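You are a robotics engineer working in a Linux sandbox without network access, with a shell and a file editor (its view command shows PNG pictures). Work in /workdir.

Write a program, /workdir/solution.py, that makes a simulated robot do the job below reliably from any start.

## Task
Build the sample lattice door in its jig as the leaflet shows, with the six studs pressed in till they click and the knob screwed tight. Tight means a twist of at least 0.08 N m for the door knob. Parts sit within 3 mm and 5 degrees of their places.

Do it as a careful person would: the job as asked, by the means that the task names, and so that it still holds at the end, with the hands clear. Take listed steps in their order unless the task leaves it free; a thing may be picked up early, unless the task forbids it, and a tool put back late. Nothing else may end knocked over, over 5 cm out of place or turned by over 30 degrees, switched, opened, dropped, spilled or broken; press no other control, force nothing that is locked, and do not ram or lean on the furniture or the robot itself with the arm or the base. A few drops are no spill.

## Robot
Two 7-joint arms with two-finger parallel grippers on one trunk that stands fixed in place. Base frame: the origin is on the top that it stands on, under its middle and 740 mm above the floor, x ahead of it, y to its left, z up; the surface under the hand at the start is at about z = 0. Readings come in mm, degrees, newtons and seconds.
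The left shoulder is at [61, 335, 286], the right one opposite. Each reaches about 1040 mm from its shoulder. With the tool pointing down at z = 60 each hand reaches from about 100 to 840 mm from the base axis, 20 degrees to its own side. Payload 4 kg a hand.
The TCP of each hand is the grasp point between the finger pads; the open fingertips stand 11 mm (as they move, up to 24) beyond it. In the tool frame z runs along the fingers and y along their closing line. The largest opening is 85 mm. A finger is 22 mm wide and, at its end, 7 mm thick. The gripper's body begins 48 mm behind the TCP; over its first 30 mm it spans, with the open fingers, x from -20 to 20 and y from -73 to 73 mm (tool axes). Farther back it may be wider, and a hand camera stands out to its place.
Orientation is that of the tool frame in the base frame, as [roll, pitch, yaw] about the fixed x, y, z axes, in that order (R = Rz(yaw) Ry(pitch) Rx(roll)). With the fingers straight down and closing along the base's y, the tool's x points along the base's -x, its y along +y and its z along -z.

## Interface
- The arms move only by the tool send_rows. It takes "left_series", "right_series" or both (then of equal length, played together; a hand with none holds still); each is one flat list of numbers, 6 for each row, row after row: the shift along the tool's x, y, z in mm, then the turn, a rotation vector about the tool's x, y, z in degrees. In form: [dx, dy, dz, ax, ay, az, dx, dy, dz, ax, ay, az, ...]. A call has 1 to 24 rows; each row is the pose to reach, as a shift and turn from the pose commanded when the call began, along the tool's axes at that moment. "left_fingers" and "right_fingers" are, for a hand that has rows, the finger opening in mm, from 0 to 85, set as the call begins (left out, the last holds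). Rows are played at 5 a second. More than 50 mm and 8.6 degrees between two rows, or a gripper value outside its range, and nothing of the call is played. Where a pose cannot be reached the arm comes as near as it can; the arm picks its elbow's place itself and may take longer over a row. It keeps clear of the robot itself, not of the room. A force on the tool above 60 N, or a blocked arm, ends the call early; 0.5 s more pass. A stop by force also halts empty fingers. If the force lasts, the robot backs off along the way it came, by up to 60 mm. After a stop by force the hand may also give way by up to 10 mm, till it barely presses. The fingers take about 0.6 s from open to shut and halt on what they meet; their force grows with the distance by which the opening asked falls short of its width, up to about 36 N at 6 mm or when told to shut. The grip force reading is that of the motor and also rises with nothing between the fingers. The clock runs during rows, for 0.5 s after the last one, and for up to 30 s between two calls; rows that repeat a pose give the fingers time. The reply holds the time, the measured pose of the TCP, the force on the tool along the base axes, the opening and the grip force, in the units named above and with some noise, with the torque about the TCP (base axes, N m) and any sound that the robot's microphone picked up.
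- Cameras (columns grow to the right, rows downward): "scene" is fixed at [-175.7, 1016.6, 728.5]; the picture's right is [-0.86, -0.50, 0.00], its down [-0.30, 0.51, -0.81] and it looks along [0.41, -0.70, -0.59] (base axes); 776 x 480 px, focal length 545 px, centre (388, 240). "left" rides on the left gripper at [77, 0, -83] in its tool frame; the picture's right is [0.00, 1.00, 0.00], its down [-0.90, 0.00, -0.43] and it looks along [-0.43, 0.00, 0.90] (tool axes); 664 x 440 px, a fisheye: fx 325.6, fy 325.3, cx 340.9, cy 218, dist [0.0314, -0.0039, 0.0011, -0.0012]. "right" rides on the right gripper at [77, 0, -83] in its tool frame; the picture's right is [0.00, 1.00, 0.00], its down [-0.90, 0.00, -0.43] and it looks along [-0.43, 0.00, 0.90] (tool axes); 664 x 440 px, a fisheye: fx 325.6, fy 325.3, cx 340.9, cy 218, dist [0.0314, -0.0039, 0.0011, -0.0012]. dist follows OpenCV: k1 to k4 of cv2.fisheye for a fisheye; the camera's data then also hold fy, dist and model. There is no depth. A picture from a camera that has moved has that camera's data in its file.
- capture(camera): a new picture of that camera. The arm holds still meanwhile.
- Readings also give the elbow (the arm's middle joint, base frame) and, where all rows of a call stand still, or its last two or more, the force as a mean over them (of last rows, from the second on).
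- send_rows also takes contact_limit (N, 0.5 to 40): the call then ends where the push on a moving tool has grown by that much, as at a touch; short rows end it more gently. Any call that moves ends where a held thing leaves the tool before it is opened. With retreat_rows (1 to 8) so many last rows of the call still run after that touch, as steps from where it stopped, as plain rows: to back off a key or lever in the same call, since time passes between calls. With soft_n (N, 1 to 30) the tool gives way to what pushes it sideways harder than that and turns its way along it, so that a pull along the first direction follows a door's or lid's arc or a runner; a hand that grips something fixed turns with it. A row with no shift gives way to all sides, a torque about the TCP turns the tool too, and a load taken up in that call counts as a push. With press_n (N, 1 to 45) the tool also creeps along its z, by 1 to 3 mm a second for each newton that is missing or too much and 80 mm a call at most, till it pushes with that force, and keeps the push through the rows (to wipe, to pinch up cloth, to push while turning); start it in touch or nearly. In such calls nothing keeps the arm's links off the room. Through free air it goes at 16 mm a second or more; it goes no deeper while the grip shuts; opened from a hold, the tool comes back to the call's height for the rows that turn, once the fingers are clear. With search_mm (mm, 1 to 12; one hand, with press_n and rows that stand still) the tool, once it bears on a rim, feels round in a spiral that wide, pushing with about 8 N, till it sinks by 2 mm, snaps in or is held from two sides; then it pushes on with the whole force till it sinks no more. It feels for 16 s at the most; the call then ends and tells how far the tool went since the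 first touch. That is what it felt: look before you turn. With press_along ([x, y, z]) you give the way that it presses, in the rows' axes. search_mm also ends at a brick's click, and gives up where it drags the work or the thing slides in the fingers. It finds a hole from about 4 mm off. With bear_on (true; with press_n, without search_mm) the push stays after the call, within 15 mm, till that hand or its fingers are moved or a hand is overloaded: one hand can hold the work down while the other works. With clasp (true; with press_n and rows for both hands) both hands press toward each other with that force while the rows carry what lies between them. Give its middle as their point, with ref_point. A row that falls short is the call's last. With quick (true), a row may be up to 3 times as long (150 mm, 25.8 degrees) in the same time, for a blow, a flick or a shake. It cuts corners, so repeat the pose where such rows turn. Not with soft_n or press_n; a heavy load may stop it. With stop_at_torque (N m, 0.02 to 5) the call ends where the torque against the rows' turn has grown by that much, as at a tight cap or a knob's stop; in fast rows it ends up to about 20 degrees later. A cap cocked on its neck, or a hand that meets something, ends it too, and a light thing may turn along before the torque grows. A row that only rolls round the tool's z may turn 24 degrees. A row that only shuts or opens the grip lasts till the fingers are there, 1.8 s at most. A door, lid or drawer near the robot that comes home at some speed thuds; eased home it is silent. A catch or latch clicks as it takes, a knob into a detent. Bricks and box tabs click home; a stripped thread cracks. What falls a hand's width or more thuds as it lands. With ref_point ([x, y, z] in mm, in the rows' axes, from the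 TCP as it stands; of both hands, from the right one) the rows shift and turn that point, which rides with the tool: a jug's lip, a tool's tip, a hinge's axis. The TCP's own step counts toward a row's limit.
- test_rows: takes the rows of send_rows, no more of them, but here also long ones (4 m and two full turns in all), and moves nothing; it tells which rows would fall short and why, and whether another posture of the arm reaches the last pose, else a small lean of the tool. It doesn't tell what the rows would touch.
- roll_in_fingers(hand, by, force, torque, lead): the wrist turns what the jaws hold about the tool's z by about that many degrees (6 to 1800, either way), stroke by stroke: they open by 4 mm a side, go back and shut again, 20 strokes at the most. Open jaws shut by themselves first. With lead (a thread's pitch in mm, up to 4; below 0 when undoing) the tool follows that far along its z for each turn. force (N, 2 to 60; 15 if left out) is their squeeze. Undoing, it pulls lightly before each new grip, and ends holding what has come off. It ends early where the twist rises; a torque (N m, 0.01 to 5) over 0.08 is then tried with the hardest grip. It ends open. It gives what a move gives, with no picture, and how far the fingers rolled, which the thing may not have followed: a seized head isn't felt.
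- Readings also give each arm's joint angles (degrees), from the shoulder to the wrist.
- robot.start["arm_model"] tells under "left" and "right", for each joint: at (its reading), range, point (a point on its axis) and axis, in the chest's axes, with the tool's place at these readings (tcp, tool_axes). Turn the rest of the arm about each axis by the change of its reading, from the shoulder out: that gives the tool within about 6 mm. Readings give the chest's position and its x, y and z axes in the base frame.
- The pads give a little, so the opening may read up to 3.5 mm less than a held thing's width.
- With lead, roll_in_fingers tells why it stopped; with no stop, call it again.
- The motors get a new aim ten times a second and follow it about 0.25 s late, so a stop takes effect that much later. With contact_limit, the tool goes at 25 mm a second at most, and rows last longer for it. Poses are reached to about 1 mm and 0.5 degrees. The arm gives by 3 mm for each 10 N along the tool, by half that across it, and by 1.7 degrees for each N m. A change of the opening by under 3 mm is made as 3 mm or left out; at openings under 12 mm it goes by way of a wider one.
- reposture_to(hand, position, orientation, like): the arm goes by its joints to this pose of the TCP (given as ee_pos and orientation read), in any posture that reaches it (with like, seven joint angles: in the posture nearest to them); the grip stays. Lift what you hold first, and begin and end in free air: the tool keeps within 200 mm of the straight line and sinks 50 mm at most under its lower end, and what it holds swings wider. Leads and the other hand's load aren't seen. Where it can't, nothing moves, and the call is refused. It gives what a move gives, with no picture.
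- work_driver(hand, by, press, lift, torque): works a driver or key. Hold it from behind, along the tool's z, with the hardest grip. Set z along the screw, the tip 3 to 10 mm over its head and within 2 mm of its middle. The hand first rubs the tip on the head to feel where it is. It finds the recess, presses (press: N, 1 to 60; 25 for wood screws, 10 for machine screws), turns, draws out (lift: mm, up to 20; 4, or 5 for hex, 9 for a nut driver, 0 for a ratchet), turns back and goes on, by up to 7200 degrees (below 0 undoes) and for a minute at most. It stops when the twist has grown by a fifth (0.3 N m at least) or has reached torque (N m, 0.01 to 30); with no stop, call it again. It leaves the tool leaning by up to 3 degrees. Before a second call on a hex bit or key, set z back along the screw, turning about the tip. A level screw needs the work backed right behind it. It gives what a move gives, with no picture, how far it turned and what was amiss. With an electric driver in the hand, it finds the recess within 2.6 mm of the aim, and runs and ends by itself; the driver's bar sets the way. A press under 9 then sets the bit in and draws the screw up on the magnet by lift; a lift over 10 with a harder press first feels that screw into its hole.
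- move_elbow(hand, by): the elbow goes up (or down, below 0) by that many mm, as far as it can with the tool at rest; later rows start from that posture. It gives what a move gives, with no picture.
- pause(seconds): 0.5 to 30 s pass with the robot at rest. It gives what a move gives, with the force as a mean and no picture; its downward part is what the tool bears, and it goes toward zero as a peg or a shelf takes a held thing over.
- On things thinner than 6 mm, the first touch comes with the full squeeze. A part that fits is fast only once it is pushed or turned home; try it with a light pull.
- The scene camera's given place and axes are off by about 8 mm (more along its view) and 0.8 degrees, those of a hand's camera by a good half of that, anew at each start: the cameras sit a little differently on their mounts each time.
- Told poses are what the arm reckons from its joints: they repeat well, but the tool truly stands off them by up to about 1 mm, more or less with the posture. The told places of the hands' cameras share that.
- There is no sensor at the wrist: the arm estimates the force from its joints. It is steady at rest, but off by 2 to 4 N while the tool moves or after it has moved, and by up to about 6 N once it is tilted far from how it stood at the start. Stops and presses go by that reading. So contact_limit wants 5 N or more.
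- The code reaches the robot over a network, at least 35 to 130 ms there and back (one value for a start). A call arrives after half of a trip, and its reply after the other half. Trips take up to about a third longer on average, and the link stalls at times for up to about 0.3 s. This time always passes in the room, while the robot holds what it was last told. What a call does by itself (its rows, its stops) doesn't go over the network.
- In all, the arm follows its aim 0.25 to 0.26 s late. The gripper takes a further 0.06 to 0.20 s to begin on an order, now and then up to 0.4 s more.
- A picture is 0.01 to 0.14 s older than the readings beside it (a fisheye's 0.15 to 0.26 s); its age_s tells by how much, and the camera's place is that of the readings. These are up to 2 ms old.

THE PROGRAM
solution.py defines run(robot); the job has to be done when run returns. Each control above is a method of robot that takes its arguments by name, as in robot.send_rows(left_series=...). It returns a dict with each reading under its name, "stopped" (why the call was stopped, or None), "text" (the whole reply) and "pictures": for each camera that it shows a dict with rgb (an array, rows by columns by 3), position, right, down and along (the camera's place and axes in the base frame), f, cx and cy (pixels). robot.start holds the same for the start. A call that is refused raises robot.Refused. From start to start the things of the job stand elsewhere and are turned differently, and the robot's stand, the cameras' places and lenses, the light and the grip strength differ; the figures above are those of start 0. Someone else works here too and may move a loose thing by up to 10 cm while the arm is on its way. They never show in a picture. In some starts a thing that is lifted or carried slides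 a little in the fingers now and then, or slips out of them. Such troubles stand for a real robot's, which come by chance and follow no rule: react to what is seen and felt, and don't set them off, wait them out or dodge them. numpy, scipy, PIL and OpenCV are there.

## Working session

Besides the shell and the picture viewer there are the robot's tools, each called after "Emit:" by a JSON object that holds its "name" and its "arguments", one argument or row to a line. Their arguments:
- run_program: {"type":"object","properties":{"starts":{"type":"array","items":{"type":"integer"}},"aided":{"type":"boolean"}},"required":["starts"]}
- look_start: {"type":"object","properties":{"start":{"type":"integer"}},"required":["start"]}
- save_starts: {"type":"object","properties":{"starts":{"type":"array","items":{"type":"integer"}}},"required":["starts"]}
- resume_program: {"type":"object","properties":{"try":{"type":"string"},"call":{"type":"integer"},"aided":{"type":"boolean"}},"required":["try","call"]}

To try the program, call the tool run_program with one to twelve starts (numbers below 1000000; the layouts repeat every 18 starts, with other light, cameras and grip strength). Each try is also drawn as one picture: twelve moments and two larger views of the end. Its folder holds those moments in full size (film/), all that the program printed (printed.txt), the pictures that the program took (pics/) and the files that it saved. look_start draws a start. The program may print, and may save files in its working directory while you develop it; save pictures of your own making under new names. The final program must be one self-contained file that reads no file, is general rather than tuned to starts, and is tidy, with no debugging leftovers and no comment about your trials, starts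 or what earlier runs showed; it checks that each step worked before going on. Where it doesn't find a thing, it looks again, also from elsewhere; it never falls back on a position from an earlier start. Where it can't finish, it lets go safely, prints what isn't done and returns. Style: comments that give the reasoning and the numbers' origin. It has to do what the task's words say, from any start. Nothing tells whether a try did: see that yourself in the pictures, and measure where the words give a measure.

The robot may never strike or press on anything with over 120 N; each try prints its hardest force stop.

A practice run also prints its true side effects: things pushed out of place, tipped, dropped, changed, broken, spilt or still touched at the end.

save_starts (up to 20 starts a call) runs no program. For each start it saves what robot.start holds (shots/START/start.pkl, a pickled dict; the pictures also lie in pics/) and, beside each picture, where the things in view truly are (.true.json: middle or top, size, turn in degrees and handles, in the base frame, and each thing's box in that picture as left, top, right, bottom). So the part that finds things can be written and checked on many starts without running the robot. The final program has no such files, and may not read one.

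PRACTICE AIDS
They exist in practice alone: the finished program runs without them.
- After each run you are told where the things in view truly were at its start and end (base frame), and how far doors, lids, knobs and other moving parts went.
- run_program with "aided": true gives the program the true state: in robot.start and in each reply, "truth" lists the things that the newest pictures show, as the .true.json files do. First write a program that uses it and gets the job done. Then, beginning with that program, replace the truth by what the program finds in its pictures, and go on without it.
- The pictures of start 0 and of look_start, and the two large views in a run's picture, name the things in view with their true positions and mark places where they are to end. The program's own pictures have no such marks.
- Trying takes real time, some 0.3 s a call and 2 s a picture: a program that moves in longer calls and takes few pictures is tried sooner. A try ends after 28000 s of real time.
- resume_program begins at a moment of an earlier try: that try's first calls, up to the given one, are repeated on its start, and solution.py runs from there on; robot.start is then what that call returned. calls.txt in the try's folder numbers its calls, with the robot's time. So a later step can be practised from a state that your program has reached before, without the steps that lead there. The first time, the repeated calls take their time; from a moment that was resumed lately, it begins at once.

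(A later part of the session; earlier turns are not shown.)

```bash
cd /workdir && ls -la . src dev && wc -l src/*.py && cat dev/build.py && cat dev/dry.sh
```

```text
.:
total 136
drwxr-xr-x  9 agent agent  4096 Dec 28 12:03 .
drwxr-xr-x 22 root  root   4096 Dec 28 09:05 ..
drwxr-xr-x  2 agent agent  4096 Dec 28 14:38 dev
-rw-r--r--  1 agent agent   692 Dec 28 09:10 lay.py
drwxr-xr-x  2 agent agent  4096 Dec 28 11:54 pics
drwxr-xr-x 43 agent agent  4096 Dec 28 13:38 runs
drwxr-xr-x 20 agent agent  4096 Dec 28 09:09 shots
-rw-r--r--  1 agent agent 94779 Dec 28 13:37 solution.py
drwxr-xr-x  2 agent agent  4096 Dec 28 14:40 src
drwxr-xr-x  3 agent agent  4096 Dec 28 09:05 start0
drwxr-xr-x  2 agent agent  4096 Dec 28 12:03 states

dev:
total 248
drwxr-xr-x 2 agent agent 4096 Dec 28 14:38 .
drwxr-xr-x 9 agent agent 4096 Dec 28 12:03 ..
-rw-r--r-- 1 agent agent 3790 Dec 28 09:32 all.pk
-rw-r--r-- 1 agent agent 1682 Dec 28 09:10 base0.py
-rw-r--r-- 1 agent agent 2499 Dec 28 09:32 base1.py
-rw-r--r-- 1 agent agent  419 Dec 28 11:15 build.py
-rw-r--r-- 1 agent agent 1627 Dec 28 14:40 dbg.py
-rwxr-xr-x 1 agent agent  226 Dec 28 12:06 dry.sh
-rw-r--r-- 1 agent agent  303 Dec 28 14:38 ed.py
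-rw-r--r-- 1 agent agent  500 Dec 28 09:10 ex1.py
-rw-r--r-- 1 agent agent  727 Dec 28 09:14 ex2.py
-rw-r--r-- 1 agent agent 1703 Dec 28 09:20 ex3.py
-rw-r--r-- 1 agent agent 1075 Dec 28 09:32 ex4.py
-rw-r--r-- 1 agent agent 1432 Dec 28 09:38 ex5.py
-rw-r--r-- 1 agent agent 1380 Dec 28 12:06 fake.py
-rw-r--r-- 1 agent agent  841 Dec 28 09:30 jig.pk
-rw-r--r-- 1 agent agent  824 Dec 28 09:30 jig2.pk
-rw-r--r-- 1 agent agent 1469 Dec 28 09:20 kin0.py
-rwxr-xr-x 1 agent agent  237 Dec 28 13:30 lg.sh
-rw-r--r-- 1 agent agent 2041 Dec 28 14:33 lib.py
-rw-r--r-- 1 agent agent 1711 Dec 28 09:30 m1.py
-rw-r--r-- 1 agent agent  684 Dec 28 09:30 m2.py
-rw-r--r-- 1 agent agent 4724 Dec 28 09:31 m3.py
-rw-r--r-- 1 agent agent 4715 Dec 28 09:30 meas.py
-rwxr-xr-x 1 agent agent  152 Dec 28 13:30 mv.sh
-rw-r--r-- 1 agent agent  720 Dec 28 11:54 plot.py
-rw-r--r-- 1 agent agent  310 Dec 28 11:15 r_survey.py
-rw-r--r-- 1 agent agent 1670 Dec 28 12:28 r_x5.py
-rw-r--r-- 1 agent agent 1965 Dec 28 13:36 r_x6.py
-rw-r--r-- 1 agent agent  304 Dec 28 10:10 t1.py
-rw-r--r-- 1 agent agent  951 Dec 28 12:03 t10.py
-rw-r--r-- 1 agent agent 2344 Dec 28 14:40 t11.py
-rw-r--r-- 1 agent agent  524 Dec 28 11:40 t11b.py
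-rw-r--r-- 1 agent agent  997 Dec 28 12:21 t12.py
-rw-r--r-- 1 agent agent  521 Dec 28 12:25 t13.py
-rw-r--r-- 1 agent agent 1396 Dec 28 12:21 t14.py
-rw-r--r-- 1 agent agent  637 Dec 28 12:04 t15.py
-rw-r--r-- 1 agent agent  581 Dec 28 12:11 t16.py
-rw-r--r-- 1 agent agent  712 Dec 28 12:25 t17.py
-rw-r--r-- 1 agent agent  468 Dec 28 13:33 t18.py
-rw-r--r-- 1 agent agent 1507 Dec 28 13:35 t19.py
-rw-r--r-- 1 agent agent 1363 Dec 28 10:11 t2.py
-rw-r--r-- 1 agent agent  257 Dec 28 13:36 t20.py
-rw-r--r-- 1 agent agent  762 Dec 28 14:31 t21.py
-rw-r--r-- 1 agent agent 1388 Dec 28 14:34 t22.py
-rw-r--r-- 1 agent agent  481 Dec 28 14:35 t23.py
-rw-r--r-- 1 agent agent 1358 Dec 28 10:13 t3.py
-rw-r--r-- 1 agent agent 1980 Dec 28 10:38 t4.py
-rw-r--r-- 1 agent agent  743 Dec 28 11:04 t5.py
-rw-r--r-- 1 agent agent 1066 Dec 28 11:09 t6.py
-rw-r--r-- 1 agent agent 1071 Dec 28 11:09 t7.py
-rw-r--r-- 1 agent agent 1183 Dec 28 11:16 t8.py
-rw-r--r-- 1 agent agent 1158 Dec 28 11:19 t9.py
-rw-r--r-- 1 agent agent 1805 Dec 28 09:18 vis0.py
-rw-r--r-- 1 agent agent  914 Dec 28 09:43 x1.py
-rw-r--r-- 1 agent agent 2120 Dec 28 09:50 x2.py
-rw-r--r-- 1 agent agent 2732 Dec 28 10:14 x3.py
-rw-r--r-- 1 agent agent 3035 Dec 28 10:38 x4.py
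-rw-r--r-- 1 agent agent 6469 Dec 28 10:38 xb.py

src:
total 144
drwxr-xr-x 2 agent agent  4096 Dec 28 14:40 .
drwxr-xr-x 9 agent agent  4096 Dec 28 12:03 ..
-rw-r--r-- 1 agent agent  2114 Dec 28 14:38 a_geometry.py
-rw-r--r-- 1 agent agent 10996 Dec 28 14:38 b_shapes.py
-rw-r--r-- 1 agent agent 14643 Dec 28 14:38 c_sight.py
-rw-r--r-- 1 agent agent 13784 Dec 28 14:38 d_finding.py
-rw-r--r-- 1 agent agent  4946 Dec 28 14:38 e_solids.py
-rw-r--r-- 1 agent agent 13404 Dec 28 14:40 f_arms.py
-rw-r--r-- 1 agent agent 15699 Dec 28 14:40 g_bench.py
-rw-r--r-- 1 agent agent 12652 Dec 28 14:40 h_planning.py
-rw-r--r-- 1 agent agent 16766 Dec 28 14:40 i_job.py
-rw-r--r-- 1 agent agent 10315 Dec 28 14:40 j_job.py
    93 src/a_geometry.py
   205 src/b_shapes.py
   284 src/c_sight.py
   235 src/d_finding.py
    96 src/e_solids.py
   242 src/f_arms.py
   284 src/g_bench.py
   217 src/h_planning.py
   324 src/i_job.py
   212 src/j_job.py
  2192 total
import glob,sys,re
src=''.join(open(f).read() for f in sorted(glob.glob('/workdir/src/[a-z]_*.py')))
if sys.argv[1:]==['final']: src=''.join(l for l in src.splitlines(True) if '# DBG' not in l)
else: src+=open('/workdir/dev/dbg.py').read()+''.join(open('/workdir/dev/'+f).read() for f in sys.argv[1:])
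open('/workdir/solution.py','w').write(src); compile(src,'solution.py','exec'); print(len(src.splitlines()),'lines')
#!/bin/bash
# dry.sh starts... : two at a time, 150 s each at most
cd /workdir/dev; python3 -c "import lib"; printf '%s\n' "$@" | xargs -P2 -I{} sh -c 'timeout 150 python3 t11.py {} 2>&1 | tail -1 | grep . || echo {} TIMEOUT'
```

```bash
cd /workdir && cat src/a_geometry.py src/b_shapes.py
```

```text
import collections
import copy
import functools
import itertools
import math

import cv2
import numpy as np
from scipy.spatial.transform import Rotation

HANDS = ("left", "right")


# ---------------------------------------------------------------------------
# Poses: 4x4 matrices, in mm and degrees
# ---------------------------------------------------------------------------

def at(x=0.0, y=0.0, z=0.0):
    pose = np.eye(4)
    pose[:3, 3] = x, y, z
    return pose


def about(axis, degrees):
    c, s = math.cos(math.radians(degrees)), math.sin(math.radians(degrees))
    i, j = (axis + 1) % 3, (axis + 2) % 3
    pose = np.eye(4)
    pose[i, i], pose[i, j], pose[j, i], pose[j, j] = c, -s, s, c
    return pose


def rx(degrees):
    return about(0, degrees)


def ry(degrees):
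    return about(1, degrees)


def rz(degrees):
    return about(2, degrees)


def flat(x, y, yaw, z=0.0):
    return at(x, y, z) @ rz(yaw)


def raised(pose, height):
    return at(z=height) @ pose


def yaw_of(pose):
    return math.degrees(math.atan2(pose[1, 0], pose[0, 0]))


def inverse(pose):
    back = np.eye(4)
    back[:3, :3] = pose[:3, :3].T
    back[:3, 3] = -pose[:3, :3].T @ pose[:3, 3]
    return back


def apply(pose, points):
    return np.asarray(points, float) @ pose[:3, :3].T + pose[:3, 3]


def step_between(start, end):
    """Shift and rotation vector from one pose to another, in the first one's axes."""
    change = inverse(start) @ end
    return np.r_[change[:3, 3], Rotation.from_matrix(change[:3, :3]).as_rotvec(degrees=True)]


def stepped(pose, step):
    change = at(*step[:3])
    change[:3, :3] = Rotation.from_rotvec(step[3:], degrees=True).as_matrix()
    return pose @ change


def length(vectors):
    return np.linalg.norm(vectors, axis=-1)


def unit(vectors):
    return vectors / np.maximum(length(vectors), 1e-9)[..., None]


def grid_of(*axes):
    """All combinations of the given values, one to a row."""
    return np.stack(np.meshgrid(*axes, indexing="ij"), -1).reshape(-1, len(axes)).astype(float)


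DOWN = rx(180)  # fingers down, the camera's side of the hand toward +x


# ---------------------------------------------------------------------------
# Shapes of the things
# ---------------------------------------------------------------------------

class Blocks:
    """A union of boxes (x0, x1, y0, y1, z0, z1), with round holes (x, y, z) in its top faces."""

    def __init__(self, boxes, holes=(), pitch=2.5):
        self.boxes = np.sort(np.array(boxes, float).reshape(-1, 3, 2), axis=2)
        self.holes = np.array(holes, float).reshape(-1, 3)
        axes, points, tangents = np.eye(3), [], []
        for box, axis, side_i, side_j in itertools.product(self.boxes, range(3), (0, 1), (0, 1)):
            i, j = (axis + 1) % 3, (axis + 2) % 3
            span = box[axis, 1] - box[axis, 0] - 2
            count = max(1, int(span / pitch))
            edge = np.zeros((count, 3))
            edge[:, axis] = box[axis, 0] + 1 + (np.arange(count) + 0.5) / count * span
            edge[:, i], edge[:, j] = box[i, side_i], box[j, side_j]
            # A real edge has material in one of the four quarters round it, or in three.
            filled = sum(self.contains(edge + 0.2 * (a * axes[i] + b * axes[j])).astype(int)
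                         for a in (-1, 1) for b in (-1, 1))
            points += list(edge[filled % 2 == 1])
            tangents += [axes[axis]] * int((filled % 2).sum())
        for hole, angle in itertools.product(self.holes, np.arange(12) * math.pi / 6):
            points.append(hole + HOLE_RADIUS * np.array([math.cos(angle), math.sin(angle), 0]))
            tangents.append([-math.sin(angle), math.cos(angle), 0])
        points, first = np.unique(np.round(points, 2), axis=0, return_index=True)
        self.points, self.tangents = points, np.array(tangents)[first]

    def contains(self, points):
        points = points[:, None]
        return ((points > self.boxes[..., 0]) & (points < self.boxes[..., 1])).all(2).any(1)

    def outline(self, eye):
        seen = ~self.hides(self.points, eye)
        return self.points[seen], self.tangents[seen]

    def hides(self, points, eye, margin=-0.05):
        way = unit(eye - points)[:, None]
        way = np.where(np.abs(way) < 1e-9, 1e-9, way)
        near = (self.boxes[..., 0] - margin - points[:, None]) / way
        far = (self.boxes[..., 1] + margin - points[:, None]) / way
        enter, leave = np.minimum(near, far).max(2), np.maximum(near, far).min(2)
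        return ((leave > enter) & (leave > 0)).any(1)


class Turned:
    """A solid of revolution about the z of the frame `axis`, with a profile (radius, z) from the bottom up."""

    def __init__(self, profile, boxes, axis=at()):
        self.profile, self.axis = np.array(profile, float), axis
        self.boxes = np.sort(np.array(boxes, float).reshape(-1, 3, 2), axis=2)

    def contains(self, points, margin=0.0):
        radii, heights = self.profile.T
        limit = np.interp(points[..., 2], heights + 1e-6 * np.arange(len(heights)), radii)
        return ((np.hypot(points[..., 0], points[..., 1]) < limit + margin)
                & (points[..., 2] > heights[0] - margin) & (points[..., 2] < heights[-1] + margin))

    def outline(self, eye):
        """The silhouette: where the line of sight grazes a flank or a rim."""
        eye = apply(inverse(self.axis), eye)
        bearing, distance = math.atan2(eye[1], eye[0]), max(math.hypot(eye[0], eye[1]), 1e-6)
        points, tangents = [], []
        for start, end in zip(self.profile, self.profile[1:]):
            along = unit(end - start)
            cosine = (start[0] - along[0] / (along[1] + 1e-9) * (start[1] - eye[2])) / distance
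            if abs(cosine) < 1:
                count = max(1, int(length(end - start) / 1.2))
                for k, side in itertools.product(range(count), (-1, 1)):
                    r, z = start + (end - start) * (k + 0.5) / count
                    angle = bearing + side * math.acos(cosine)
                    points.append((r * math.cos(angle), r * math.sin(angle), z))
                    tangents.append((along[0] * math.cos(angle), along[0] * math.sin(angle), along[1]))
        for r, z in self.profile[self.profile[:, 0] > 0]:
            for angle in np.linspace(0, 2 * math.pi, int(4 * r) + 4, endpoint=False):
                points.append((r * math.cos(angle), r * math.sin(angle), z))
                tangents.append((-math.sin(angle), math.cos(angle), 0))
        points, tangents = np.array(points), np.array(tangents)
        sight = points[:, None] + unit(eye - points)[:, None] * np.arange(-30, 30, 0.4)[:, None]
        grazing = ~self.contains(sight, -0.08).any(1)
        points, tangents, sight = points[grazing], tangents[grazing], sight[grazing]
        # All tangents get the same sense round the silhouette, so that inside and outside are known.
        beside = 0.6 * unit(np.cross(eye - points, tangents))[:, None]
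        wrong = self.contains(sight + beside).sum(1) < self.contains(sight - beside).sum(1)
        return apply(self.axis, points), np.where(wrong[:, None], -tangents, tangents) @ self.axis[:3, :3].T

    def hides(self, points, eye, margin=-0.05):
        points, eye = apply(inverse(self.axis), points), apply(inverse(self.axis), eye)
        way = unit(eye - points)
        nearest = ((np.array([0, 0, self.profile[:, 1].mean()]) - points) * way).sum(1)
        reach = np.maximum(nearest[:, None] + np.arange(-20, 20, 1.0), 0)
        return self.contains(points[:, None] + way[:, None] * reach[..., None], margin).any(1)


def between(start, end, centres, width):
    """The stretches that remain of start..end when notches of that width are cut out."""
    ends = [start] + [centre + side * width / 2 for centre in centres for side in (-1, 1)] + [end]
    return list(zip(ends[::2], ends[1::2]))


# All sizes below were measured on the parts with the hand cameras.  The door's frame has its origin
# in the middle of the jig, x toward the head rail and y toward the hinge stile.  Each part's frame
# lies in the middle of its underside, with x along its length.
HOLE_RADIUS = 2.7
BOARD_TOP = 12.0
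LAP_FLOOR = 10.0  # laps, pockets and ledges all lie at half the frame's thickness
FRAME_TOP = 20.0
STILE_Y = 71.0
RAIL_X = (-156.0, -45.0, 156.0)  # kick, lock and head rail
BAR_Y = (-20.0, 20.0)
BAR_X = (12.25, 55.5, 98.75)
PANEL_X, LATTICE_X = -100.5, 55.5
PIN_X, PIN_Y, PIN_TOP = -6.0, -2.8, 31.0
STUD_SHANK, STUD_HEAD = 16.2, 12.0
STUD_AXIS = at(z=7) @ ry(90)  # a stud's frame is that of a lying one, with x from the shank to the head
KNOB_AXIS = at(z=12) @ ry(90) @ at(z=-14.5)  # likewise for a knob that has fallen over


def jig_shape():
    boxes = [(-190, 190, -100, 100, 0, BOARD_TOP),
             (-128, -73, -56.7, 56.7, 11, 16), (-15, 126.2, -56.7, 56.7, 11, 16)]  # the white pads
    for s in (-1, 1):  # the fences
        boxes += [(s * 170.3, s * 185, -82.5, 82.5, 11, 15),
                  (-130.5, -69.5, s * 85.3, s * 99.5, 11, 15), (29.5, 90.5, s * 85.3, s * 99.5, 11, 15)]
    return Blocks(boxes, pitch=4)


def stile_shape(inner):
    """inner: the side (+1 or -1 along y) that has the pockets for the short bars."""
    boxes = [(-170, 170, -14, 14, 0, LAP_FLOOR), (-141.7, -59.4, -14, 14, 1, FRAME_TOP),
             (-30.5, 141.7, -14 * inner, 7.2 * inner, 1, FRAME_TOP)]
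    boxes += [(a, b, -14, 14, 1, FRAME_TOP) for a, b in between(-30.5, 141.7, BAR_X, 10.8)]
    if inner > 0:
        boxes.append((PIN_X - 2, PIN_X + 2, PIN_Y - 2, PIN_Y + 2, 1, PIN_TOP))
    return Blocks(boxes, [(x, 0, LAP_FLOOR) for x in RAIL_X])


def rail_shape(right_side, left_side):
    """Each long side (-y, +y) is "plain" or takes the "muntin" (with the panels' ledge) or the "bars"."""
    boxes = [(-56.8, 56.8, -14, 14, 0, LAP_FLOOR), (-85, 85, -7.2, 7.2, LAP_FLOOR, FRAME_TOP)]
    for s, kind in ((-1, right_side), (1, left_side)):
        centres, width = {"plain": ((), 0), "muntin": ((0,), 16.4), "bars": (BAR_Y, 10.8)}[kind]
        boxes += [(a, b, 0, s * 14, LAP_FLOOR, FRAME_TOP) for a, b in between(-85, 85, centres, width)]
        if kind == "muntin":
            boxes.append((-56.8, 56.8, 0, s * 19, 0, LAP_FLOOR))
    return Blocks(boxes, [(s * STILE_Y, 0, FRAME_TOP) for s in (-1, 1)])


SHAPES = {
    "hinge stile": stile_shape(-1),
    "lock stile": stile_shape(1),
    "kick rail": rail_shape("muntin", "plain"),
    "lock rail": rail_shape("bars", "muntin"),
    "head rail": rail_shape("plain", "bars"),
    "muntin": Blocks([(-47.7, 47.7, -8, 8, 0, 12)]),
    "panel": Blocks([(-41, 41, -24, 24, 0, 6), (-31.8, 31.8, -14.8, 14.8, 1, 17)]),
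    "long bar": Blocks([(-93, 93, -5, 5, 0, 5.6)] + [
        (a, b, -5, 5, 1, 12) for a, b in between(-93, 93, (-43.25, 0, 43.25), 11.2)], pitch=2),
    "short bar": Blocks([(-63.6, 63.6, -5, 5, 5.6, 12)] + [
        (a, b, -5, 5, 0, 11) for a, b in between(-63.6, 63.6, BAR_Y, 11)], pitch=2),
    "stud": Turned([(0, -STUD_SHANK), (1.4, -STUD_SHANK), (2.8, -13.5), (2.8, 0), (6.8, 0), (6.8, 7), (6, 9.8),
                    (3.5, 11.5), (0, STUD_HEAD)],
                   [(-STUD_SHANK, 0, -2.8, 2.8, 4.2, 9.8), (0, STUD_HEAD, -6.8, 6.8, 0, 13.8)], STUD_AXIS),
    "knob": Turned([(0, 0), (6, 0), (6, 14.5), (12, 14.5), (12, 24.5), (10, 26.8), (5.5, 28.5), (0, 29)],
                   [(-6, 6, -6, 6, 0, 14.5), (-12, 12, -12, 12, 14.5, 29)]),
    # The studs' empty rack is no part of the door, but it lies among the parts and resembles them.
    "rack": Blocks([(-111, 111, -16, 16, 0, 20)]),
    "jig": jig_shape(),
    "leaflet": Blocks([(-210, 210, 0, 0.5, 0, 297)], pitch=6),  # an A3 sheet on a stand
}


def bounds(shape):
    return shape.boxes.min((0, 2)), shape.boxes.max((0, 2))


@functools.lru_cache(None)
def shape_of(kind, roll):
    """The shape of a thing that has rolled over by that angle, again with its frame in its underside."""
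    shape = SHAPES[kind]
    if not roll:
        return shape
    ends = apply(rx(roll), bounds(shape))
    pose = KNOB_AXIS if kind == "knob" else at(0, -ends[:, 1].mean(), -ends[:, 2].min()) @ rx(roll)
    boxes = apply(pose, shape.boxes.transpose(0, 2, 1)).transpose(0, 2, 1)
    return Turned(shape.profile, boxes, pose) if kind == "knob" else Blocks(boxes, pitch=2)


def fingertip(opening):
    """How far the fingertips stand beyond the TCP: they swing forward as they close (found by touch)."""
    return float(np.interp(opening, (0, 14, 28, 45, 65, 85), (24.8, 25.0, 24.4, 22.6, 18.6, 11.7)))


def finger_boxes(opening):
    """Both fingers with their linkages, as boxes in the tool frame (one hand seen by the other's camera)."""
    y, tip = opening / 2, fingertip(opening)
    one = np.array([(-11, 11, y, y + 7, tip - 38, tip),
                    (-8, 8, y + 6, y + 13.5, tip - 38, tip - 9),
                    (-14, 14, y, y + 28, tip - 56, tip - 33),
                    (-20, 20, y + 2, y + 14, -60, tip - 40),
                    (-19, 19, y + 12, 64 + y / 3.5, -72, tip - 56),
                    (-38, 38, 0, 40, -100, -72)])
    return np.vstack([one, one * (1, 1, -1, -1, 1, 1)])
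```

```bash
cd /workdir && cat src/c_sight.py src/d_finding.py
```

```text
# ---------------------------------------------------------------------------
# Pictures, and fitting shapes to the edges in them
# ---------------------------------------------------------------------------

CAMERA_IN_TOOL = at(77, 0, -83) @ ry(-25.5) @ rz(90)  # as the task gives it


class Frame:
    """A pose that a fit may correct."""

    def __init__(self, pose, spread=(0,) * 6):
        self.expect(pose, spread)

    def expect(self, pose, spread):
        """spread: how far the truth may lie from this pose, along and about the frame's own axes."""
        self.pose, self.expected, self.spread = pose, pose, np.array(spread, float)


class Thing(Frame):
    def __init__(self, kind, pose, spread=(0,) * 6, roll=0):
        super().__init__(pose, spread)
        self.kind, self.roll = kind, roll

    def moved(self, pose):
        return Thing(self.kind, pose, self.spread, self.roll)

    @property
    def shape(self):
        return shape_of(self.kind, self.roll)

    @property
    def place(self):
        return self.pose[:3, 3]

    @property
    def corners(self):
        return apply(self.pose, grid_of(*zip(*bounds(self.shape))))

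    def hides(self, points, eye, margin):
        back = inverse(self.pose)
        return self.shape.hides(apply(back, points), apply(back, eye), margin)


def camera_pose(data):
    pose = at(*data["position"])
    u, _, vt = np.linalg.svd(np.array([data["right"], data["down"], data["along"]], float).T)
    pose[:3, :3] = u @ vt
    return pose


class Picture:
    """A hand camera's picture.  mount: the Frame that corrects the camera's told place on the hand."""

    def __init__(self, data, mount, opening):
        self.rgb = np.asarray(data["rgb"], np.uint8)
        self.focal = np.array([data["f"], data["fy"]], float)
        self.centre = np.array([data["cx"], data["cy"]], float)
        self.distortion = list(data["dist"])
        self.told = camera_pose(data)
        self.mount = mount
        # The arm stands off its told pose by up to 1 mm, differently in each posture.
        self.slack = Frame(at(), (0.5, 0.5, 0.5, 0.1, 0.1, 0.1))
        self.usable = self.without_fingers(opening)

    @property
    def pose(self):
        return self.told @ self.slack.pose @ self.mount.pose

    @property
    def eye(self):
        return self.pose[:3, 3]

    def project(self, points, pose=None):
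        x, y, z = np.moveaxis(apply(inverse(self.pose if pose is None else pose), points), -1, 0)
        radius = np.hypot(x, y) + 1e-9
        angle = np.minimum(np.arctan2(radius, z), 1.5)
        scale = angle * np.polyval(self.distortion[3::-1] + [1], angle * angle) / radius
        return self.centre + self.focal * np.stack([x * scale, y * scale], -1)

    def without_fingers(self, opening):
        """A mask that leaves out the picture's rim, the lens's dark corners and the hand's own fingers."""
        rows, columns = np.indices(self.rgb.shape[:2])
        mask = (np.hypot(columns - self.centre[0], rows - self.centre[1]) < 335).astype(np.uint8)
        mask[:2] = mask[-2:] = mask[:, :2] = mask[:, -2:] = 0
        for box in finger_boxes(opening):
            corners = grid_of(*(np.linspace(low, high, 4) for low, high in box.reshape(3, 2)))
            pixels = self.project(corners, CAMERA_IN_TOOL @ self.mount.pose)
            cv2.fillConvexPoly(mask, cv2.convexHull(np.round(pixels).astype(np.int32)), 0)
        return cv2.erode(mask, np.ones((7, 7), np.uint8))

    def sample(self, image, pixels, interpolation=cv2.INTER_LINEAR):
        """The image's values at a two-dimensional array of pixels."""
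        pixels = np.clip(pixels, -9, 3000).astype(np.float32)
        return cv2.remap(image, pixels[..., 0], pixels[..., 1], interpolation)

    def slopes(self):
        """Per pixel the colour gradient's tensor (xx, xy, yy) and the gradient of yellowness."""
        image = cv2.GaussianBlur(self.rgb.astype(np.float32), (0, 0), 0.7)
        image = np.dstack([image, 200 * yellowness(image)])
        dx, dy = (cv2.Sobel(image, cv2.CV_32F, *order) / 8 for order in ((1, 0), (0, 1)))
        products = [(a[..., :3] * b[..., :3]).sum(2) for a, b in ((dx, dx), (dx, dy), (dy, dy))]
        return np.dstack(products) * self.usable[..., None], np.dstack([dx[..., 3], dy[..., 3]]) * self.usable[..., None]

    def colours(self):
        """Per pixel how surely it is not the green bench (0 to 1), and how much redder and yellower it is."""
        image = cv2.GaussianBlur(self.rgb.astype(np.float32), (0, 0), 0.8)
        logs = np.log(image + 6)
        tint = logs[..., :2] - logs[..., 1:]
        lit = (self.usable > 0) & (image[..., 1] > 35)
        # The colour cast differs by camera and across a picture; the greenest pixels are the bench's.
        tint -= np.median(tint[lit & (tint[..., 0] <= np.percentile(tint[lit, 0], 12))], 0)
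        for _ in range(2):
            bench = (lit & (length(tint) < 0.1)).astype(np.float32)[..., None]
            sums = cv2.blur(cv2.blur(np.dstack([tint * bench, bench]), (91, 91)), (91, 91))
            tint -= sums[..., :2] / (sums[..., 2:] + 0.02)
        # The bench's own mottling reaches 0.07; where red is clipped, the tint tells nothing.
        covered = np.clip((np.hypot(tint[..., 0], 0.7 * tint[..., 1]) - 0.07) / 0.08, 0, 1)
        return np.dstack([np.maximum(covered, image[..., 0] > 245), tint]).astype(np.float32)

    def shows(self, pixels):
        inside = ((pixels >= 0) & (pixels <= np.array(self.usable.shape[::-1]) - 1)).all(-1)
        index = np.round(pixels * inside[..., None]).astype(int)
        return inside & (self.usable[index[..., 1], index[..., 0]] > 0)


def yellowness(colours):
    """0 for grey and about so for the bench, 0.4 for the light wood, 0.8 for brass."""
    return 1 - 3 * (colours[..., 2] + 4) / (colours.sum(-1) + 12)


def may_hide(other, thing, eye):
    """A quick test by the two things' bounds as seen from above the eye's foot."""
    a, b = ((c[:, :2] - eye[:2]) / np.maximum(eye[2] - c[:, 2:], 1) for c in (other.corners, thing.corners))
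    return bool((a.min(0) < b.max(0)).all() and (b.min(0) < a.max(0)).all())


class Edges:
    """The edges that a thing should show in a picture, and the contrast found across each of them."""

    PITCH = 0.5  # pixels between the samples across an edge

    def __init__(self, picture, thing, others):
        self.picture, self.thing = picture, thing
        eye = picture.eye
        local, tangents = thing.shape.outline(apply(inverse(thing.pose), eye))
        points = apply(thing.pose, local)
        pixels = picture.project(points)
        along = picture.project(points + tangents @ thing.pose[:3, :3].T) - pixels
        # Under half a pixel to the millimetre an edge is too far off, or seen too much end on.
        keep = picture.shows(pixels) & (length(along) > 0.5)
        for other in others:
            if other is not thing and keep.any() and may_hide(other, thing, eye):
                keep[keep] = ~other.hides(points[keep], eye, -0.6)
        self.local, self.points, self.pixels = local[keep], points[keep], pixels[keep]
        self.lengthwise = (np.abs(tangents[keep, 0]) > 0.9) & isinstance(thing.shape, Blocks)
        self.along = unit(along[keep])
        self.across = self.along[:, ::-1] * (1, -1)
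        self.count = len(self.local)
        if self.count:
            # How far each sample moves across its edge for a millimetre along each base axis.
            self.gradient = np.stack([((picture.project(self.points + axis) - self.pixels) * self.across).sum(1)
                                      for axis in np.eye(3)], 1)

    def support(self, pixels, chosen=slice(None)):
        """0 to 1 for each sample: how clearly the picture has an edge of that direction at those pixels."""
        x, y = self.across[chosen].T
        if isinstance(self.thing.shape, Turned):
            dx, dy = np.moveaxis(self.picture.sample(self.picture.slopes[1], pixels), -1, 0)
            across, along = np.maximum(dx * x + dy * y, 0), np.abs(dx * y - dy * x)
        else:
            xx, xy, yy = np.moveaxis(self.picture.sample(self.picture.slopes[0], pixels), -1, 0)
            square = np.maximum(xx * x * x + 2 * xy * x * y + yy * y * y, 0)
            across, along = np.sqrt(square), np.sqrt(np.maximum(xx + yy - square, 0))
        clear = np.maximum(across - along, 0)
        return clear / (clear + 8)

    def contrast(self, offsets):
        picture = self.picture
        wider = offsets[0] - 0.75 + self.PITCH * np.arange(len(offsets) + 3)
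        line = self.pixels[:, None] + self.across[:, None] * wider[:, None]
        image = picture.rgb.astype(np.float32)
        colours = sum(picture.sample(image, line + k * self.along[:, None], cv2.INTER_CUBIC)
                      for k in (-1.5, 0, 1.5)) / 3
        if isinstance(self.thing.shape, Turned):
            # Highlights make strong edges inside a brass thing; its lack of blue marks the true outline.
            change = np.maximum(colours[:, :-3, 2] - colours[:, 3:, 2], 0) * 1.5
        else:
            change = length(colours[:, 3:] - colours[:, :-3])
        shown = picture.shows(line)
        return change / 1.5 * shown[:, 3:] * shown[:, :-3]

    def jacobian(self, pose):
        """Pixels across the edge for each mm and degree by which the thing moves in this frame."""
        turning = np.cross(self.points - pose[:3, 3], self.gradient) * math.pi / 180
        return np.hstack([self.gradient @ pose[:3, :3], turning @ pose[:3, :3]])

    def found(self, reach):
        """For each sample the offset of the edge that the picture shows, and how much to trust it."""
        offsets = np.arange(-reach, reach + 0.1, self.PITCH)
        c = self.contrast(offsets)
        peaks = (c[:, 1:-1] >= c[:, 2:]) & (c[:, 1:-1] > c[:, :-2])
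        merit = peaks * c[:, 1:-1] * np.exp(-(offsets[1:-1] / reach) ** 2)
        best, rows = merit.argmax(1) + 1, np.arange(self.count)
        before, peak, after = c[rows, best - 1], c[rows, best], c[rows, best + 1]
        offset = offsets[best] + self.PITCH / 2 * (before - after) / np.minimum(before - 2 * peak + after, -1e-6)
        # Two parallel edges within the blur of each other can't be told apart.
        apart = self.pixels[:, None] - self.pixels
        gap = np.abs((apart * self.across[:, None]).sum(2))
        crowded = ((gap > 0.8) & (gap < 3) & (np.abs((apart * self.along[:, None]).sum(2)) < 4)
                   & (np.abs(self.along @ self.along.T) > 0.9)).any(1)
        trust = np.clip((peak - 4) / 10, 0, 1) * (merit.max(1) > 0) * np.where(crowded, 0.1, 1)
        return np.clip(offset, -reach, reach), trust


def edges_of(pictures, things, others):
    sets = (Edges(picture, thing, others) for picture in pictures for thing in things)
    return [edges for edges in sets if edges.count >= 4]


def search(pictures, thing, others, ranges):
    """Try a grid of poses within the ranges (along and about the thing's axes) and take the best."""
    sets = edges_of(pictures, [thing], others)
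    if not sets:
        return
    # Grid steps of about two pixels, which is the width of an edge; coarser if that is too many.
    speed = np.max([np.percentile(np.abs(edges.jacobian(thing.pose)), 90, axis=0) for edges in sets], 0)
    counts = np.abs(ranges) * speed / 2
    while np.prod(2 * np.ceil(counts) + 1) > 6000:
        counts *= 0.9
    steps = grid_of(*(np.linspace(-r, r, 2 * n + 1) if n else [0] for r, n in zip(ranges, np.ceil(counts).astype(int))))
    turns = Rotation.from_rotvec(steps[:, 3:], degrees=True).as_matrix()
    score = np.zeros(len(steps))
    for edges in sets:
        chosen = slice(None, None, 1 + edges.count // 160)
        moved = np.einsum("hij,nj->hni", turns, edges.local[chosen]) + steps[:, None, :3]
        pixels = edges.picture.project(moved, inverse(thing.pose) @ edges.picture.pose)
        score += edges.support(pixels, chosen).sum(1) * chosen.step
    far = length(steps / np.maximum(ranges, 1e-6))
    thing.pose = stepped(thing.pose, steps[np.argmax(score * (1 - 0.03 * far))])


def agreement(pictures, thing, others):
    """How well the pictures bear the thing out where it is believed to be: (0 to 1, weight of evidence)."""
    sets = edges_of(pictures, [thing], others)
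    if sum(edges.count for edges in sets) < 15:
        return 0.0, 0.0
    values = np.concatenate([
        edges.support(edges.pixels + edges.across * np.array([-0.7, 0, 0.7])[:, None, None]).max(0) for edges in sets])
    # Wood grain passes for an edge along a part, so the edges across it count for more.
    lengthwise = np.concatenate([edges.lengthwise for edges in sets])
    crosswise = values[~lengthwise]
    quality = math.sqrt(values.mean() * crosswise.mean()) if len(crosswise) > 5 else 0.8 * values.mean()
    return quality, (crosswise - 0.4).sum() + 0.4 * (values[lengthwise] - 0.5).sum()


def refine(pictures, things, free, others=(), reaches=(4, 3, 2, 2)):
    """Robust least squares: move the free frames (things, mounts, slacks) till the things' edges fit."""
    column = {frame: 6 * i + np.arange(6) for i, frame in enumerate(free)}
    stiffness = 1 / np.maximum(np.concatenate([frame.spread for frame in free]), 1e-4) ** 2
    for reach in reaches:
        blocks = []
        for edges in edges_of(pictures, things, others):
            camera = -edges.jacobian(edges.picture.pose)
            slopes = {edges.thing: edges.jacobian(edges.thing.pose),
                      edges.picture.mount: camera, edges.picture.slack: camera}
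            frames = [frame for frame in slopes if frame in column]
            if frames:
                blocks.append((np.concatenate([column[frame] for frame in frames]),
                               np.hstack([slopes[frame] for frame in frames]), *edges.found(reach)))
        strain = np.concatenate([step_between(frame.pose, frame.expected) for frame in free])
        step = np.zeros(len(stiffness))
        for _ in range(6):
            normal, pull = np.diag(stiffness), stiffness * strain
            for index, jacobian, offset, trust in blocks:
                # Neighbouring samples share their errors, so each counts as if good to 1.5 pixels only.
                weight = trust / (1 + ((offset - jacobian @ step[index]) / (reach / 4)) ** 2) / 1.5 ** 2
                normal[np.ix_(index, index)] += (jacobian.T * weight) @ jacobian
                pull[index] += jacobian.T @ (weight * offset)
            step = np.linalg.solve(normal, pull)
        for frame in free:
            frame.pose = stepped(frame.pose, step[column[frame]])


# ---------------------------------------------------------------------------
# Finding things on the bench
# ---------------------------------------------------------------------------

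class Family:
    """Kinds of things with one outline (length, width) and one range of yellowness against the bench.

    turns: the ways round that this outline leaves open.  leeway: how far off the outline may place the thing.
    rolls: the faces that it may lie on after a fall.
    """

    def __init__(self, kinds, outline, yellow, turns=(0,), leeway=(6, 6, 0, 0, 0, 3), rolls=(0, 90, -90, 180)):
        self.kinds, self.outline, self.yellow = kinds, outline, yellow
        self.turns, self.leeway, self.rolls = turns, leeway, rolls


LIGHT, DARK, BRASS, ANY = (0.07, 0.6), (-0.2, 0.2), (0.17, 3), (-3, 3)
JIG_FAMILY = Family(("jig",), (380, 200), ANY)
# Large before small: a short part's outline also fits into a long one's.
FAMILIES = (
    Family(("hinge stile", "lock stile"), (340, 28), LIGHT, (0, 180)),
    Family(("rack",), (222, 32), LIGHT),
    Family(("kick rail", "lock rail", "head rail"), (170, 28), LIGHT, (0, 180)),
    Family(("panel",), (82, 48), DARK, leeway=(6, 6, 0, 0, 0, 5), rolls=(0,)),
    Family(("muntin",), (95, 16), LIGHT, leeway=(6, 5, 0, 0, 0, 4), rolls=(0, 90)),
    Family(("long bar",), (186, 10), DARK, leeway=(7, 4, 0, 0, 0, 2)),
    Family(("short bar",), (127, 10), DARK, leeway=(7, 4, 0, 0, 0, 3)),
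    Family(("stud",), (28, 10), BRASS, (0, 180), (7, 4, 0, 0, 0, 24), (0,)),
    Family(("knob",), (20, 20), BRASS, leeway=(10, 10, 0, 0, 0, 0), rolls=(0, 90)),
)
FAMILY_OF = {kind: family for family in FAMILIES for kind in family.kinds}
ON_BENCH = (5, 5, 0.3, 0.2, 0.1, 10)  # the spread of a thing that lies flat
PROPPED = (5, 5, 2, 4, 1.5, 10)  # and of one that lies on other things
LEAFLET_ON_STAND = at(z=6) @ rx(-30)
COLUMNS = np.array([(60, 330), (60, -330), (0, 0)])  # the arms' feet and the mast hide what lies behind them


def sharpness(picture, points):
    """How good a look the camera has at these points: near and steep is best."""
    sight = picture.eye - points
    quality = np.maximum(sight[..., 2], 0) / length(sight) ** 2 * 300
    for column in COLUMNS:
        to_column, way = column - points[..., :2], sight[..., :2]
        along = np.clip((to_column * way).sum(-1) / (length(way) ** 2 + 1e-6), 0, 1)
        quality = quality * (length(to_column - along[..., None] * way) > 47)
    return quality


def best_pictures(pictures, thing, count=3):
    def worth(picture):
        points = np.vstack([thing.corners, thing.place])
        return (picture.shows(picture.project(points)) * sharpness(picture, points) ** 0.5).mean()
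    return sorted(pictures, key=worth, reverse=True)[:count]


class TopView:
    """The pictures merged into one view from above, on a square round the given pose."""

    HEIGHT = 6.0  # every part has wood or brass at about this height

    def __init__(self, pictures, middle, half, cell):
        self.middle, self.cell = middle, cell
        ticks = np.arange(-half, half + cell / 2, cell)
        x, y = np.meshgrid(ticks, ticks)
        self.points = apply(middle, np.dstack([x, y, np.full_like(x, self.HEIGHT)]))
        sums, self.seen = np.zeros(x.shape + (4,), np.float32), np.zeros(x.shape)
        for picture in pictures:
            pixels = picture.project(self.points)
            colours = picture.sample(picture.colours, pixels)
            quality = picture.shows(pixels) * sharpness(picture, self.points)
            self.seen = np.maximum(self.seen, quality)
            # Bare bench is proof of an empty place, while anything else may only stand in the line of sight.
            weight = quality ** 4 * (4 - 3 * colours[..., 0])
            sums += weight[..., None] * np.dstack([colours, np.ones_like(weight)])
        self.covered, self.red, self.yellow = np.moveaxis(sums[..., :3] / (sums[..., 3:] + 1e-9), -1, 0)
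        self.covered[self.seen < 0.2] = 0.5

    def under(self, pose, outline):
        mask = np.zeros(self.seen.shape, np.uint8)
        corners = np.array([(-1, -1, 0), (1, -1, 0), (1, 1, 0), (-1, 1, 0)]) * (*outline, 0) / 2
        cells = apply(inverse(self.middle) @ pose, corners)[:, :2] / self.cell + len(mask) // 2
        return cv2.fillConvexPoly(mask, np.round(cells).astype(np.int32), 1) > 0

    def erase(self, thing):
        self.covered[self.under(thing.pose, 2 * np.abs(thing.shape.boxes[:, :2]).max((0, 2)) + 3)] = 0.15

    def proposals(self, family, count, allowed):
        """(score, pose) where the family's outline is filled and has bare bench round it, best first."""
        # A part may reach over onto the grey table, which is not green either, but less red than any wood.
        image = (self.covered * np.clip(0.4 + 2.5 * (self.red + self.yellow / 2), 0.5, 1)).astype(np.float32)
        image = self.covered.astype(np.float32) if family.yellow == ANY else image
        size, centre = len(image), len(image) // 2
        long, wide = (2 * round(side / self.cell / 2 - 0.5) + 1 for side in family.outline)
        rim = max(2, round(6 / self.cell))
        found = []
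        for angle in np.arange(0, 180, np.clip(500 / family.outline[0], 2.5, 15)):
            turned = cv2.warpAffine(image, cv2.getRotationMatrix2D((centre, centre), angle, 1), (size, size))
            score = cv2.blur(turned, (long, wide))
            for axis, (side, strip) in enumerate(((wide, (long, rim)), (long, (rim, wide)))):
                beside, away = cv2.blur(turned, strip), side // 2 + rim
                score -= (np.roll(beside, away, axis) + np.roll(beside, -away, axis)) / 4
            peaks = (score > 0.4) & (score >= cv2.dilate(score, np.ones((7, 7), np.uint8)))
            found += [(score[i, j], self.middle @ rz(angle) @ at((j - centre) * self.cell, (i - centre) * self.cell))
                      for i, j in np.argwhere(peaks)]
        poses, tried = [], []
        for score, pose in sorted(found, key=lambda entry: -entry[0])[:3000]:
            if len(poses) == count:
                break
            if not allowed(pose) or any((np.abs(apply(back, pose[:3, 3])[:2]) < np.add(family.outline, 8) / 2).all()
                                        for back in tried):
                continue
            tried.append(inverse(pose))
            inside = self.under(pose, np.subtract(family.outline, 3))
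            if family.yellow[0] < self.yellow[inside].mean() < family.yellow[1] and self.red[inside].mean() > 0.1:
                poses.append((score, pose))
                trace("   proposal", family.kinds[0], round(score, 2), pose[:2, 3], self.yellow[inside].mean())  # DBG
        return poses

    def leaflet_foot(self):
        """Roughly the middle of the leaflet's lower edge, which stands some 210 mm behind the jig's middle."""
        along = np.linspace(-200, 200, 41)
        inside = grid_of(along, (5, 12), (0,))
        outside = np.vstack([grid_of(along, (-6,), (0,)), grid_of((-218, 218), np.linspace(0, 20, 8), (0,))])

        def contrast(pose):
            cells = (apply(pose, points)[:, :2] / self.cell + len(self.seen) // 2 for points in (inside, outside))
            within, without = (self.covered[tuple(cell.astype(int).T[::-1])].mean() for cell in cells)
            return within - without

        places = grid_of(np.arange(-140, 141, 10), np.arange(160, 270, 5), np.arange(-12, 12.1, 1.5))
        return self.middle @ max((flat(*place) for place in places), key=contrast)


def fit_leaflet(pictures, foot):
    leaflet = Thing("leaflet", foot @ LEAFLET_ON_STAND, (15, 4, 3, 0.2, 0.6, 1))
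    search(pictures, leaflet, (), (24, 4, 0, 0, 0, 0))
    refine(pictures, [leaflet], [leaflet], (), (6, 4, 3, 2))
    return leaflet.pose


def settled(thing, ground):
    """The pose in which a level thing would come to rest on this ground: with its weight as low as it can be."""
    boxes, (low, high) = thing.shape.boxes, bounds(thing.shape)
    middle = np.average(boxes.mean(2), 0, np.diff(boxes)[..., 0].prod(1)) * (1, 0, 0)
    # 3 mm in from its edges, so that a thing which only touches another is not taken to lie on it.
    sole = grid_of(np.linspace(low[0] + 3, high[0] - 3, 25), np.linspace(low[1] + 3, high[1] - 3, 3), (0,))
    within = ((sole[:, None, :2] >= boxes[:, :2, 0]) & (sole[:, None, :2] <= boxes[:, :2, 1])).all(2)
    heights = ground.tops(apply(thing.pose, sole)) - np.where(within, boxes[:, 2, 0], np.inf).min(1)
    slopes = grid_of(np.linspace(-0.4, 0.4, 161), np.linspace(-0.4, 0.4, 9))
    middles = (heights - slopes @ (sole - middle)[:, :2].T).max(1)
    best = np.argmin(middles + length(slopes))
    pitch, roll = np.degrees(np.arctan(slopes[best]))
    return thing.pose @ at(*middle + (0, 0, middles[best])) @ ry(-pitch) @ rx(roll) @ at(*-middle)


def fitted(views, thing, others, leeway):
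    """The level thing fitted to the views: flat on the bench, or propped up by others if that agrees better."""
    search(views, thing, others, leeway)
    refine(views, [thing], [thing], others, (3, 2, 2))
    ground = solids_of(others)
    if settled(thing, ground)[2, 3] < 1:
        return thing
    propped = Thing(thing.kind, settled(thing.moved(thing.expected), ground), PROPPED, thing.roll)
    search(views, propped, others, leeway)
    propped.expect(settled(propped.moved(flat(*propped.place[:2], yaw_of(propped.pose))), ground), PROPPED)
    search(views, propped, others, (3, 2, 5, 6, 3, 1))
    refine(views, [propped], [propped], others, (3, 2, 2))
    return max(thing, propped, key=lambda fit: agreement(views, fit, others)[1])


def identify(pictures, family, pose, others, kinds=None, rolls=(0,)):
    """Fit each kind of the family near the pose, in each way that it may lie.

    Gives the best fit, its agreement, and its lead in evidence over any other kind or way round.
    """
    level, kinds, fits = flat(*pose[:2, 3], yaw_of(pose)), kinds or family.kinds, []
    views = best_pictures(pictures, Thing(kinds[0], level))
    for roll in rolls:
        guess = Thing(kinds[0], level, ON_BENCH, roll)
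        if isinstance(guess.shape, Turned):
            turns, leeway = (range(0, 360, 45), (8, 8, 0, 0, 0, 22)) if roll else (family.turns, family.leeway)
            fits += [fitted(views, guess.moved(level @ rz(turn)), others, leeway) for turn in turns]
            continue
        # Wooden parts of a family differ by a few pockets only.  At one and the same pose all else cancels out.
        guess = fitted(views, guess, others, family.leeway)
        for _ in range(2):
            variants = [Thing(kind, guess.pose @ rz(turn), guess.spread, roll) for kind in kinds for turn in family.turns]
            if len(variants) > 1:
                guess = max(variants, key=lambda fit: agreement(views, fit, others)[1])
                guess = guess.moved(guess.pose)
                refine(views, [guess], [guess], others, (3, 2))
        fits += variants
    # Where the evidence is even, a thing is more likely upright.
    ratings = sorted(((agreement(views, fit, others), fit) for fit in fits),
                     key=lambda rating: 3 * bool(rating[1].roll) - rating[0][1])
    trace("   fits", [(t.kind[:4], t.roll, round(e), round(float(q), 2)) for (q, e), t in ratings[:4]])  # DBG
    (quality, evidence), thing = ratings[0]
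    return thing, quality, evidence - ratings[1][0][1] if len(ratings) > 1 else math.inf


def likely_places(picture, lost, others, radius, count):
    """Level poses within the radius at which the picture has the lost thing's edges, even on top of other things."""
    # The edges of the things that are known are no sign of this one.
    known = np.zeros(picture.usable.shape, np.uint8)
    for edges in edges_of([picture], others, others):
        for pixel, along in zip(edges.pixels, edges.along):
            cv2.line(known, *(np.round(pixel + side * 3 * along).astype(int).tolist() for side in (-1, 1)), 1, 3)
    rest = copy.copy(picture)
    rest.slopes = tuple(slopes * (1 - known[..., None]) for slopes in picture.slopes)
    centre, (long, wide) = at(*lost.place[:2]), FAMILY_OF[lost.kind].outline
    view = TopView([picture], centre, radius + long, 2)
    tops, found = solids_of(others).tops(view.points), []
    for angle in np.arange(0, 360 if long < 30 else 180, np.clip(200 / long, 1.2, 15)):
        pose = centre @ rz(angle)
        shifts = apply(rz(angle), grid_of(*(np.arange(-radius, radius, max(1.6, side / 25)) for side in (long, wide)), (0,)))
        spine = shifts[:, None] + np.linspace(-0.4, 0.4, 7)[:, None] * long * pose[:3, 0]
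        cells = tuple(np.clip(spine[..., k] / 2 + len(tops) / 2, 0, len(tops) - 1).astype(int) for k in (1, 0))
        shifts[:, 2] = (tops[cells][:, :4].max(1) + tops[cells][:, 3:].max(1)) / 2
        shifts = shifts[(view.covered[cells].mean(1) > 0.6) & (length(shifts[:, :2]) < radius)]
        edges = Edges(rest, lost.moved(pose), ())
        for samples, keep in ((14, 150), (90, 3)) if len(shifts) and edges.count else ():
            chosen = slice(None, None, 1 + edges.count // samples)
            scores = np.concatenate([edges.support(rest.project(edges.points[chosen] + part[:, None]), chosen).mean(1)
                                     for part in np.array_split(shifts, 1 + len(shifts) // 20000)])
            best = np.argsort(-scores)[:keep]
            shifts = shifts[best]
            found += [(score, at(*shift) @ pose) for score, shift in zip(scores[best], shifts) if keep == 3]
    poses = []
    for _, pose in sorted(found, key=lambda entry: -entry[0]):
        steps = [np.abs(step_between(pose, other)) for other in poses]
        if len(poses) < count and not any(step[0] < 7 and step[1] < 4 and step[5] < 600 / long for step in steps):
            poses.append(pose)
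    return poses
```

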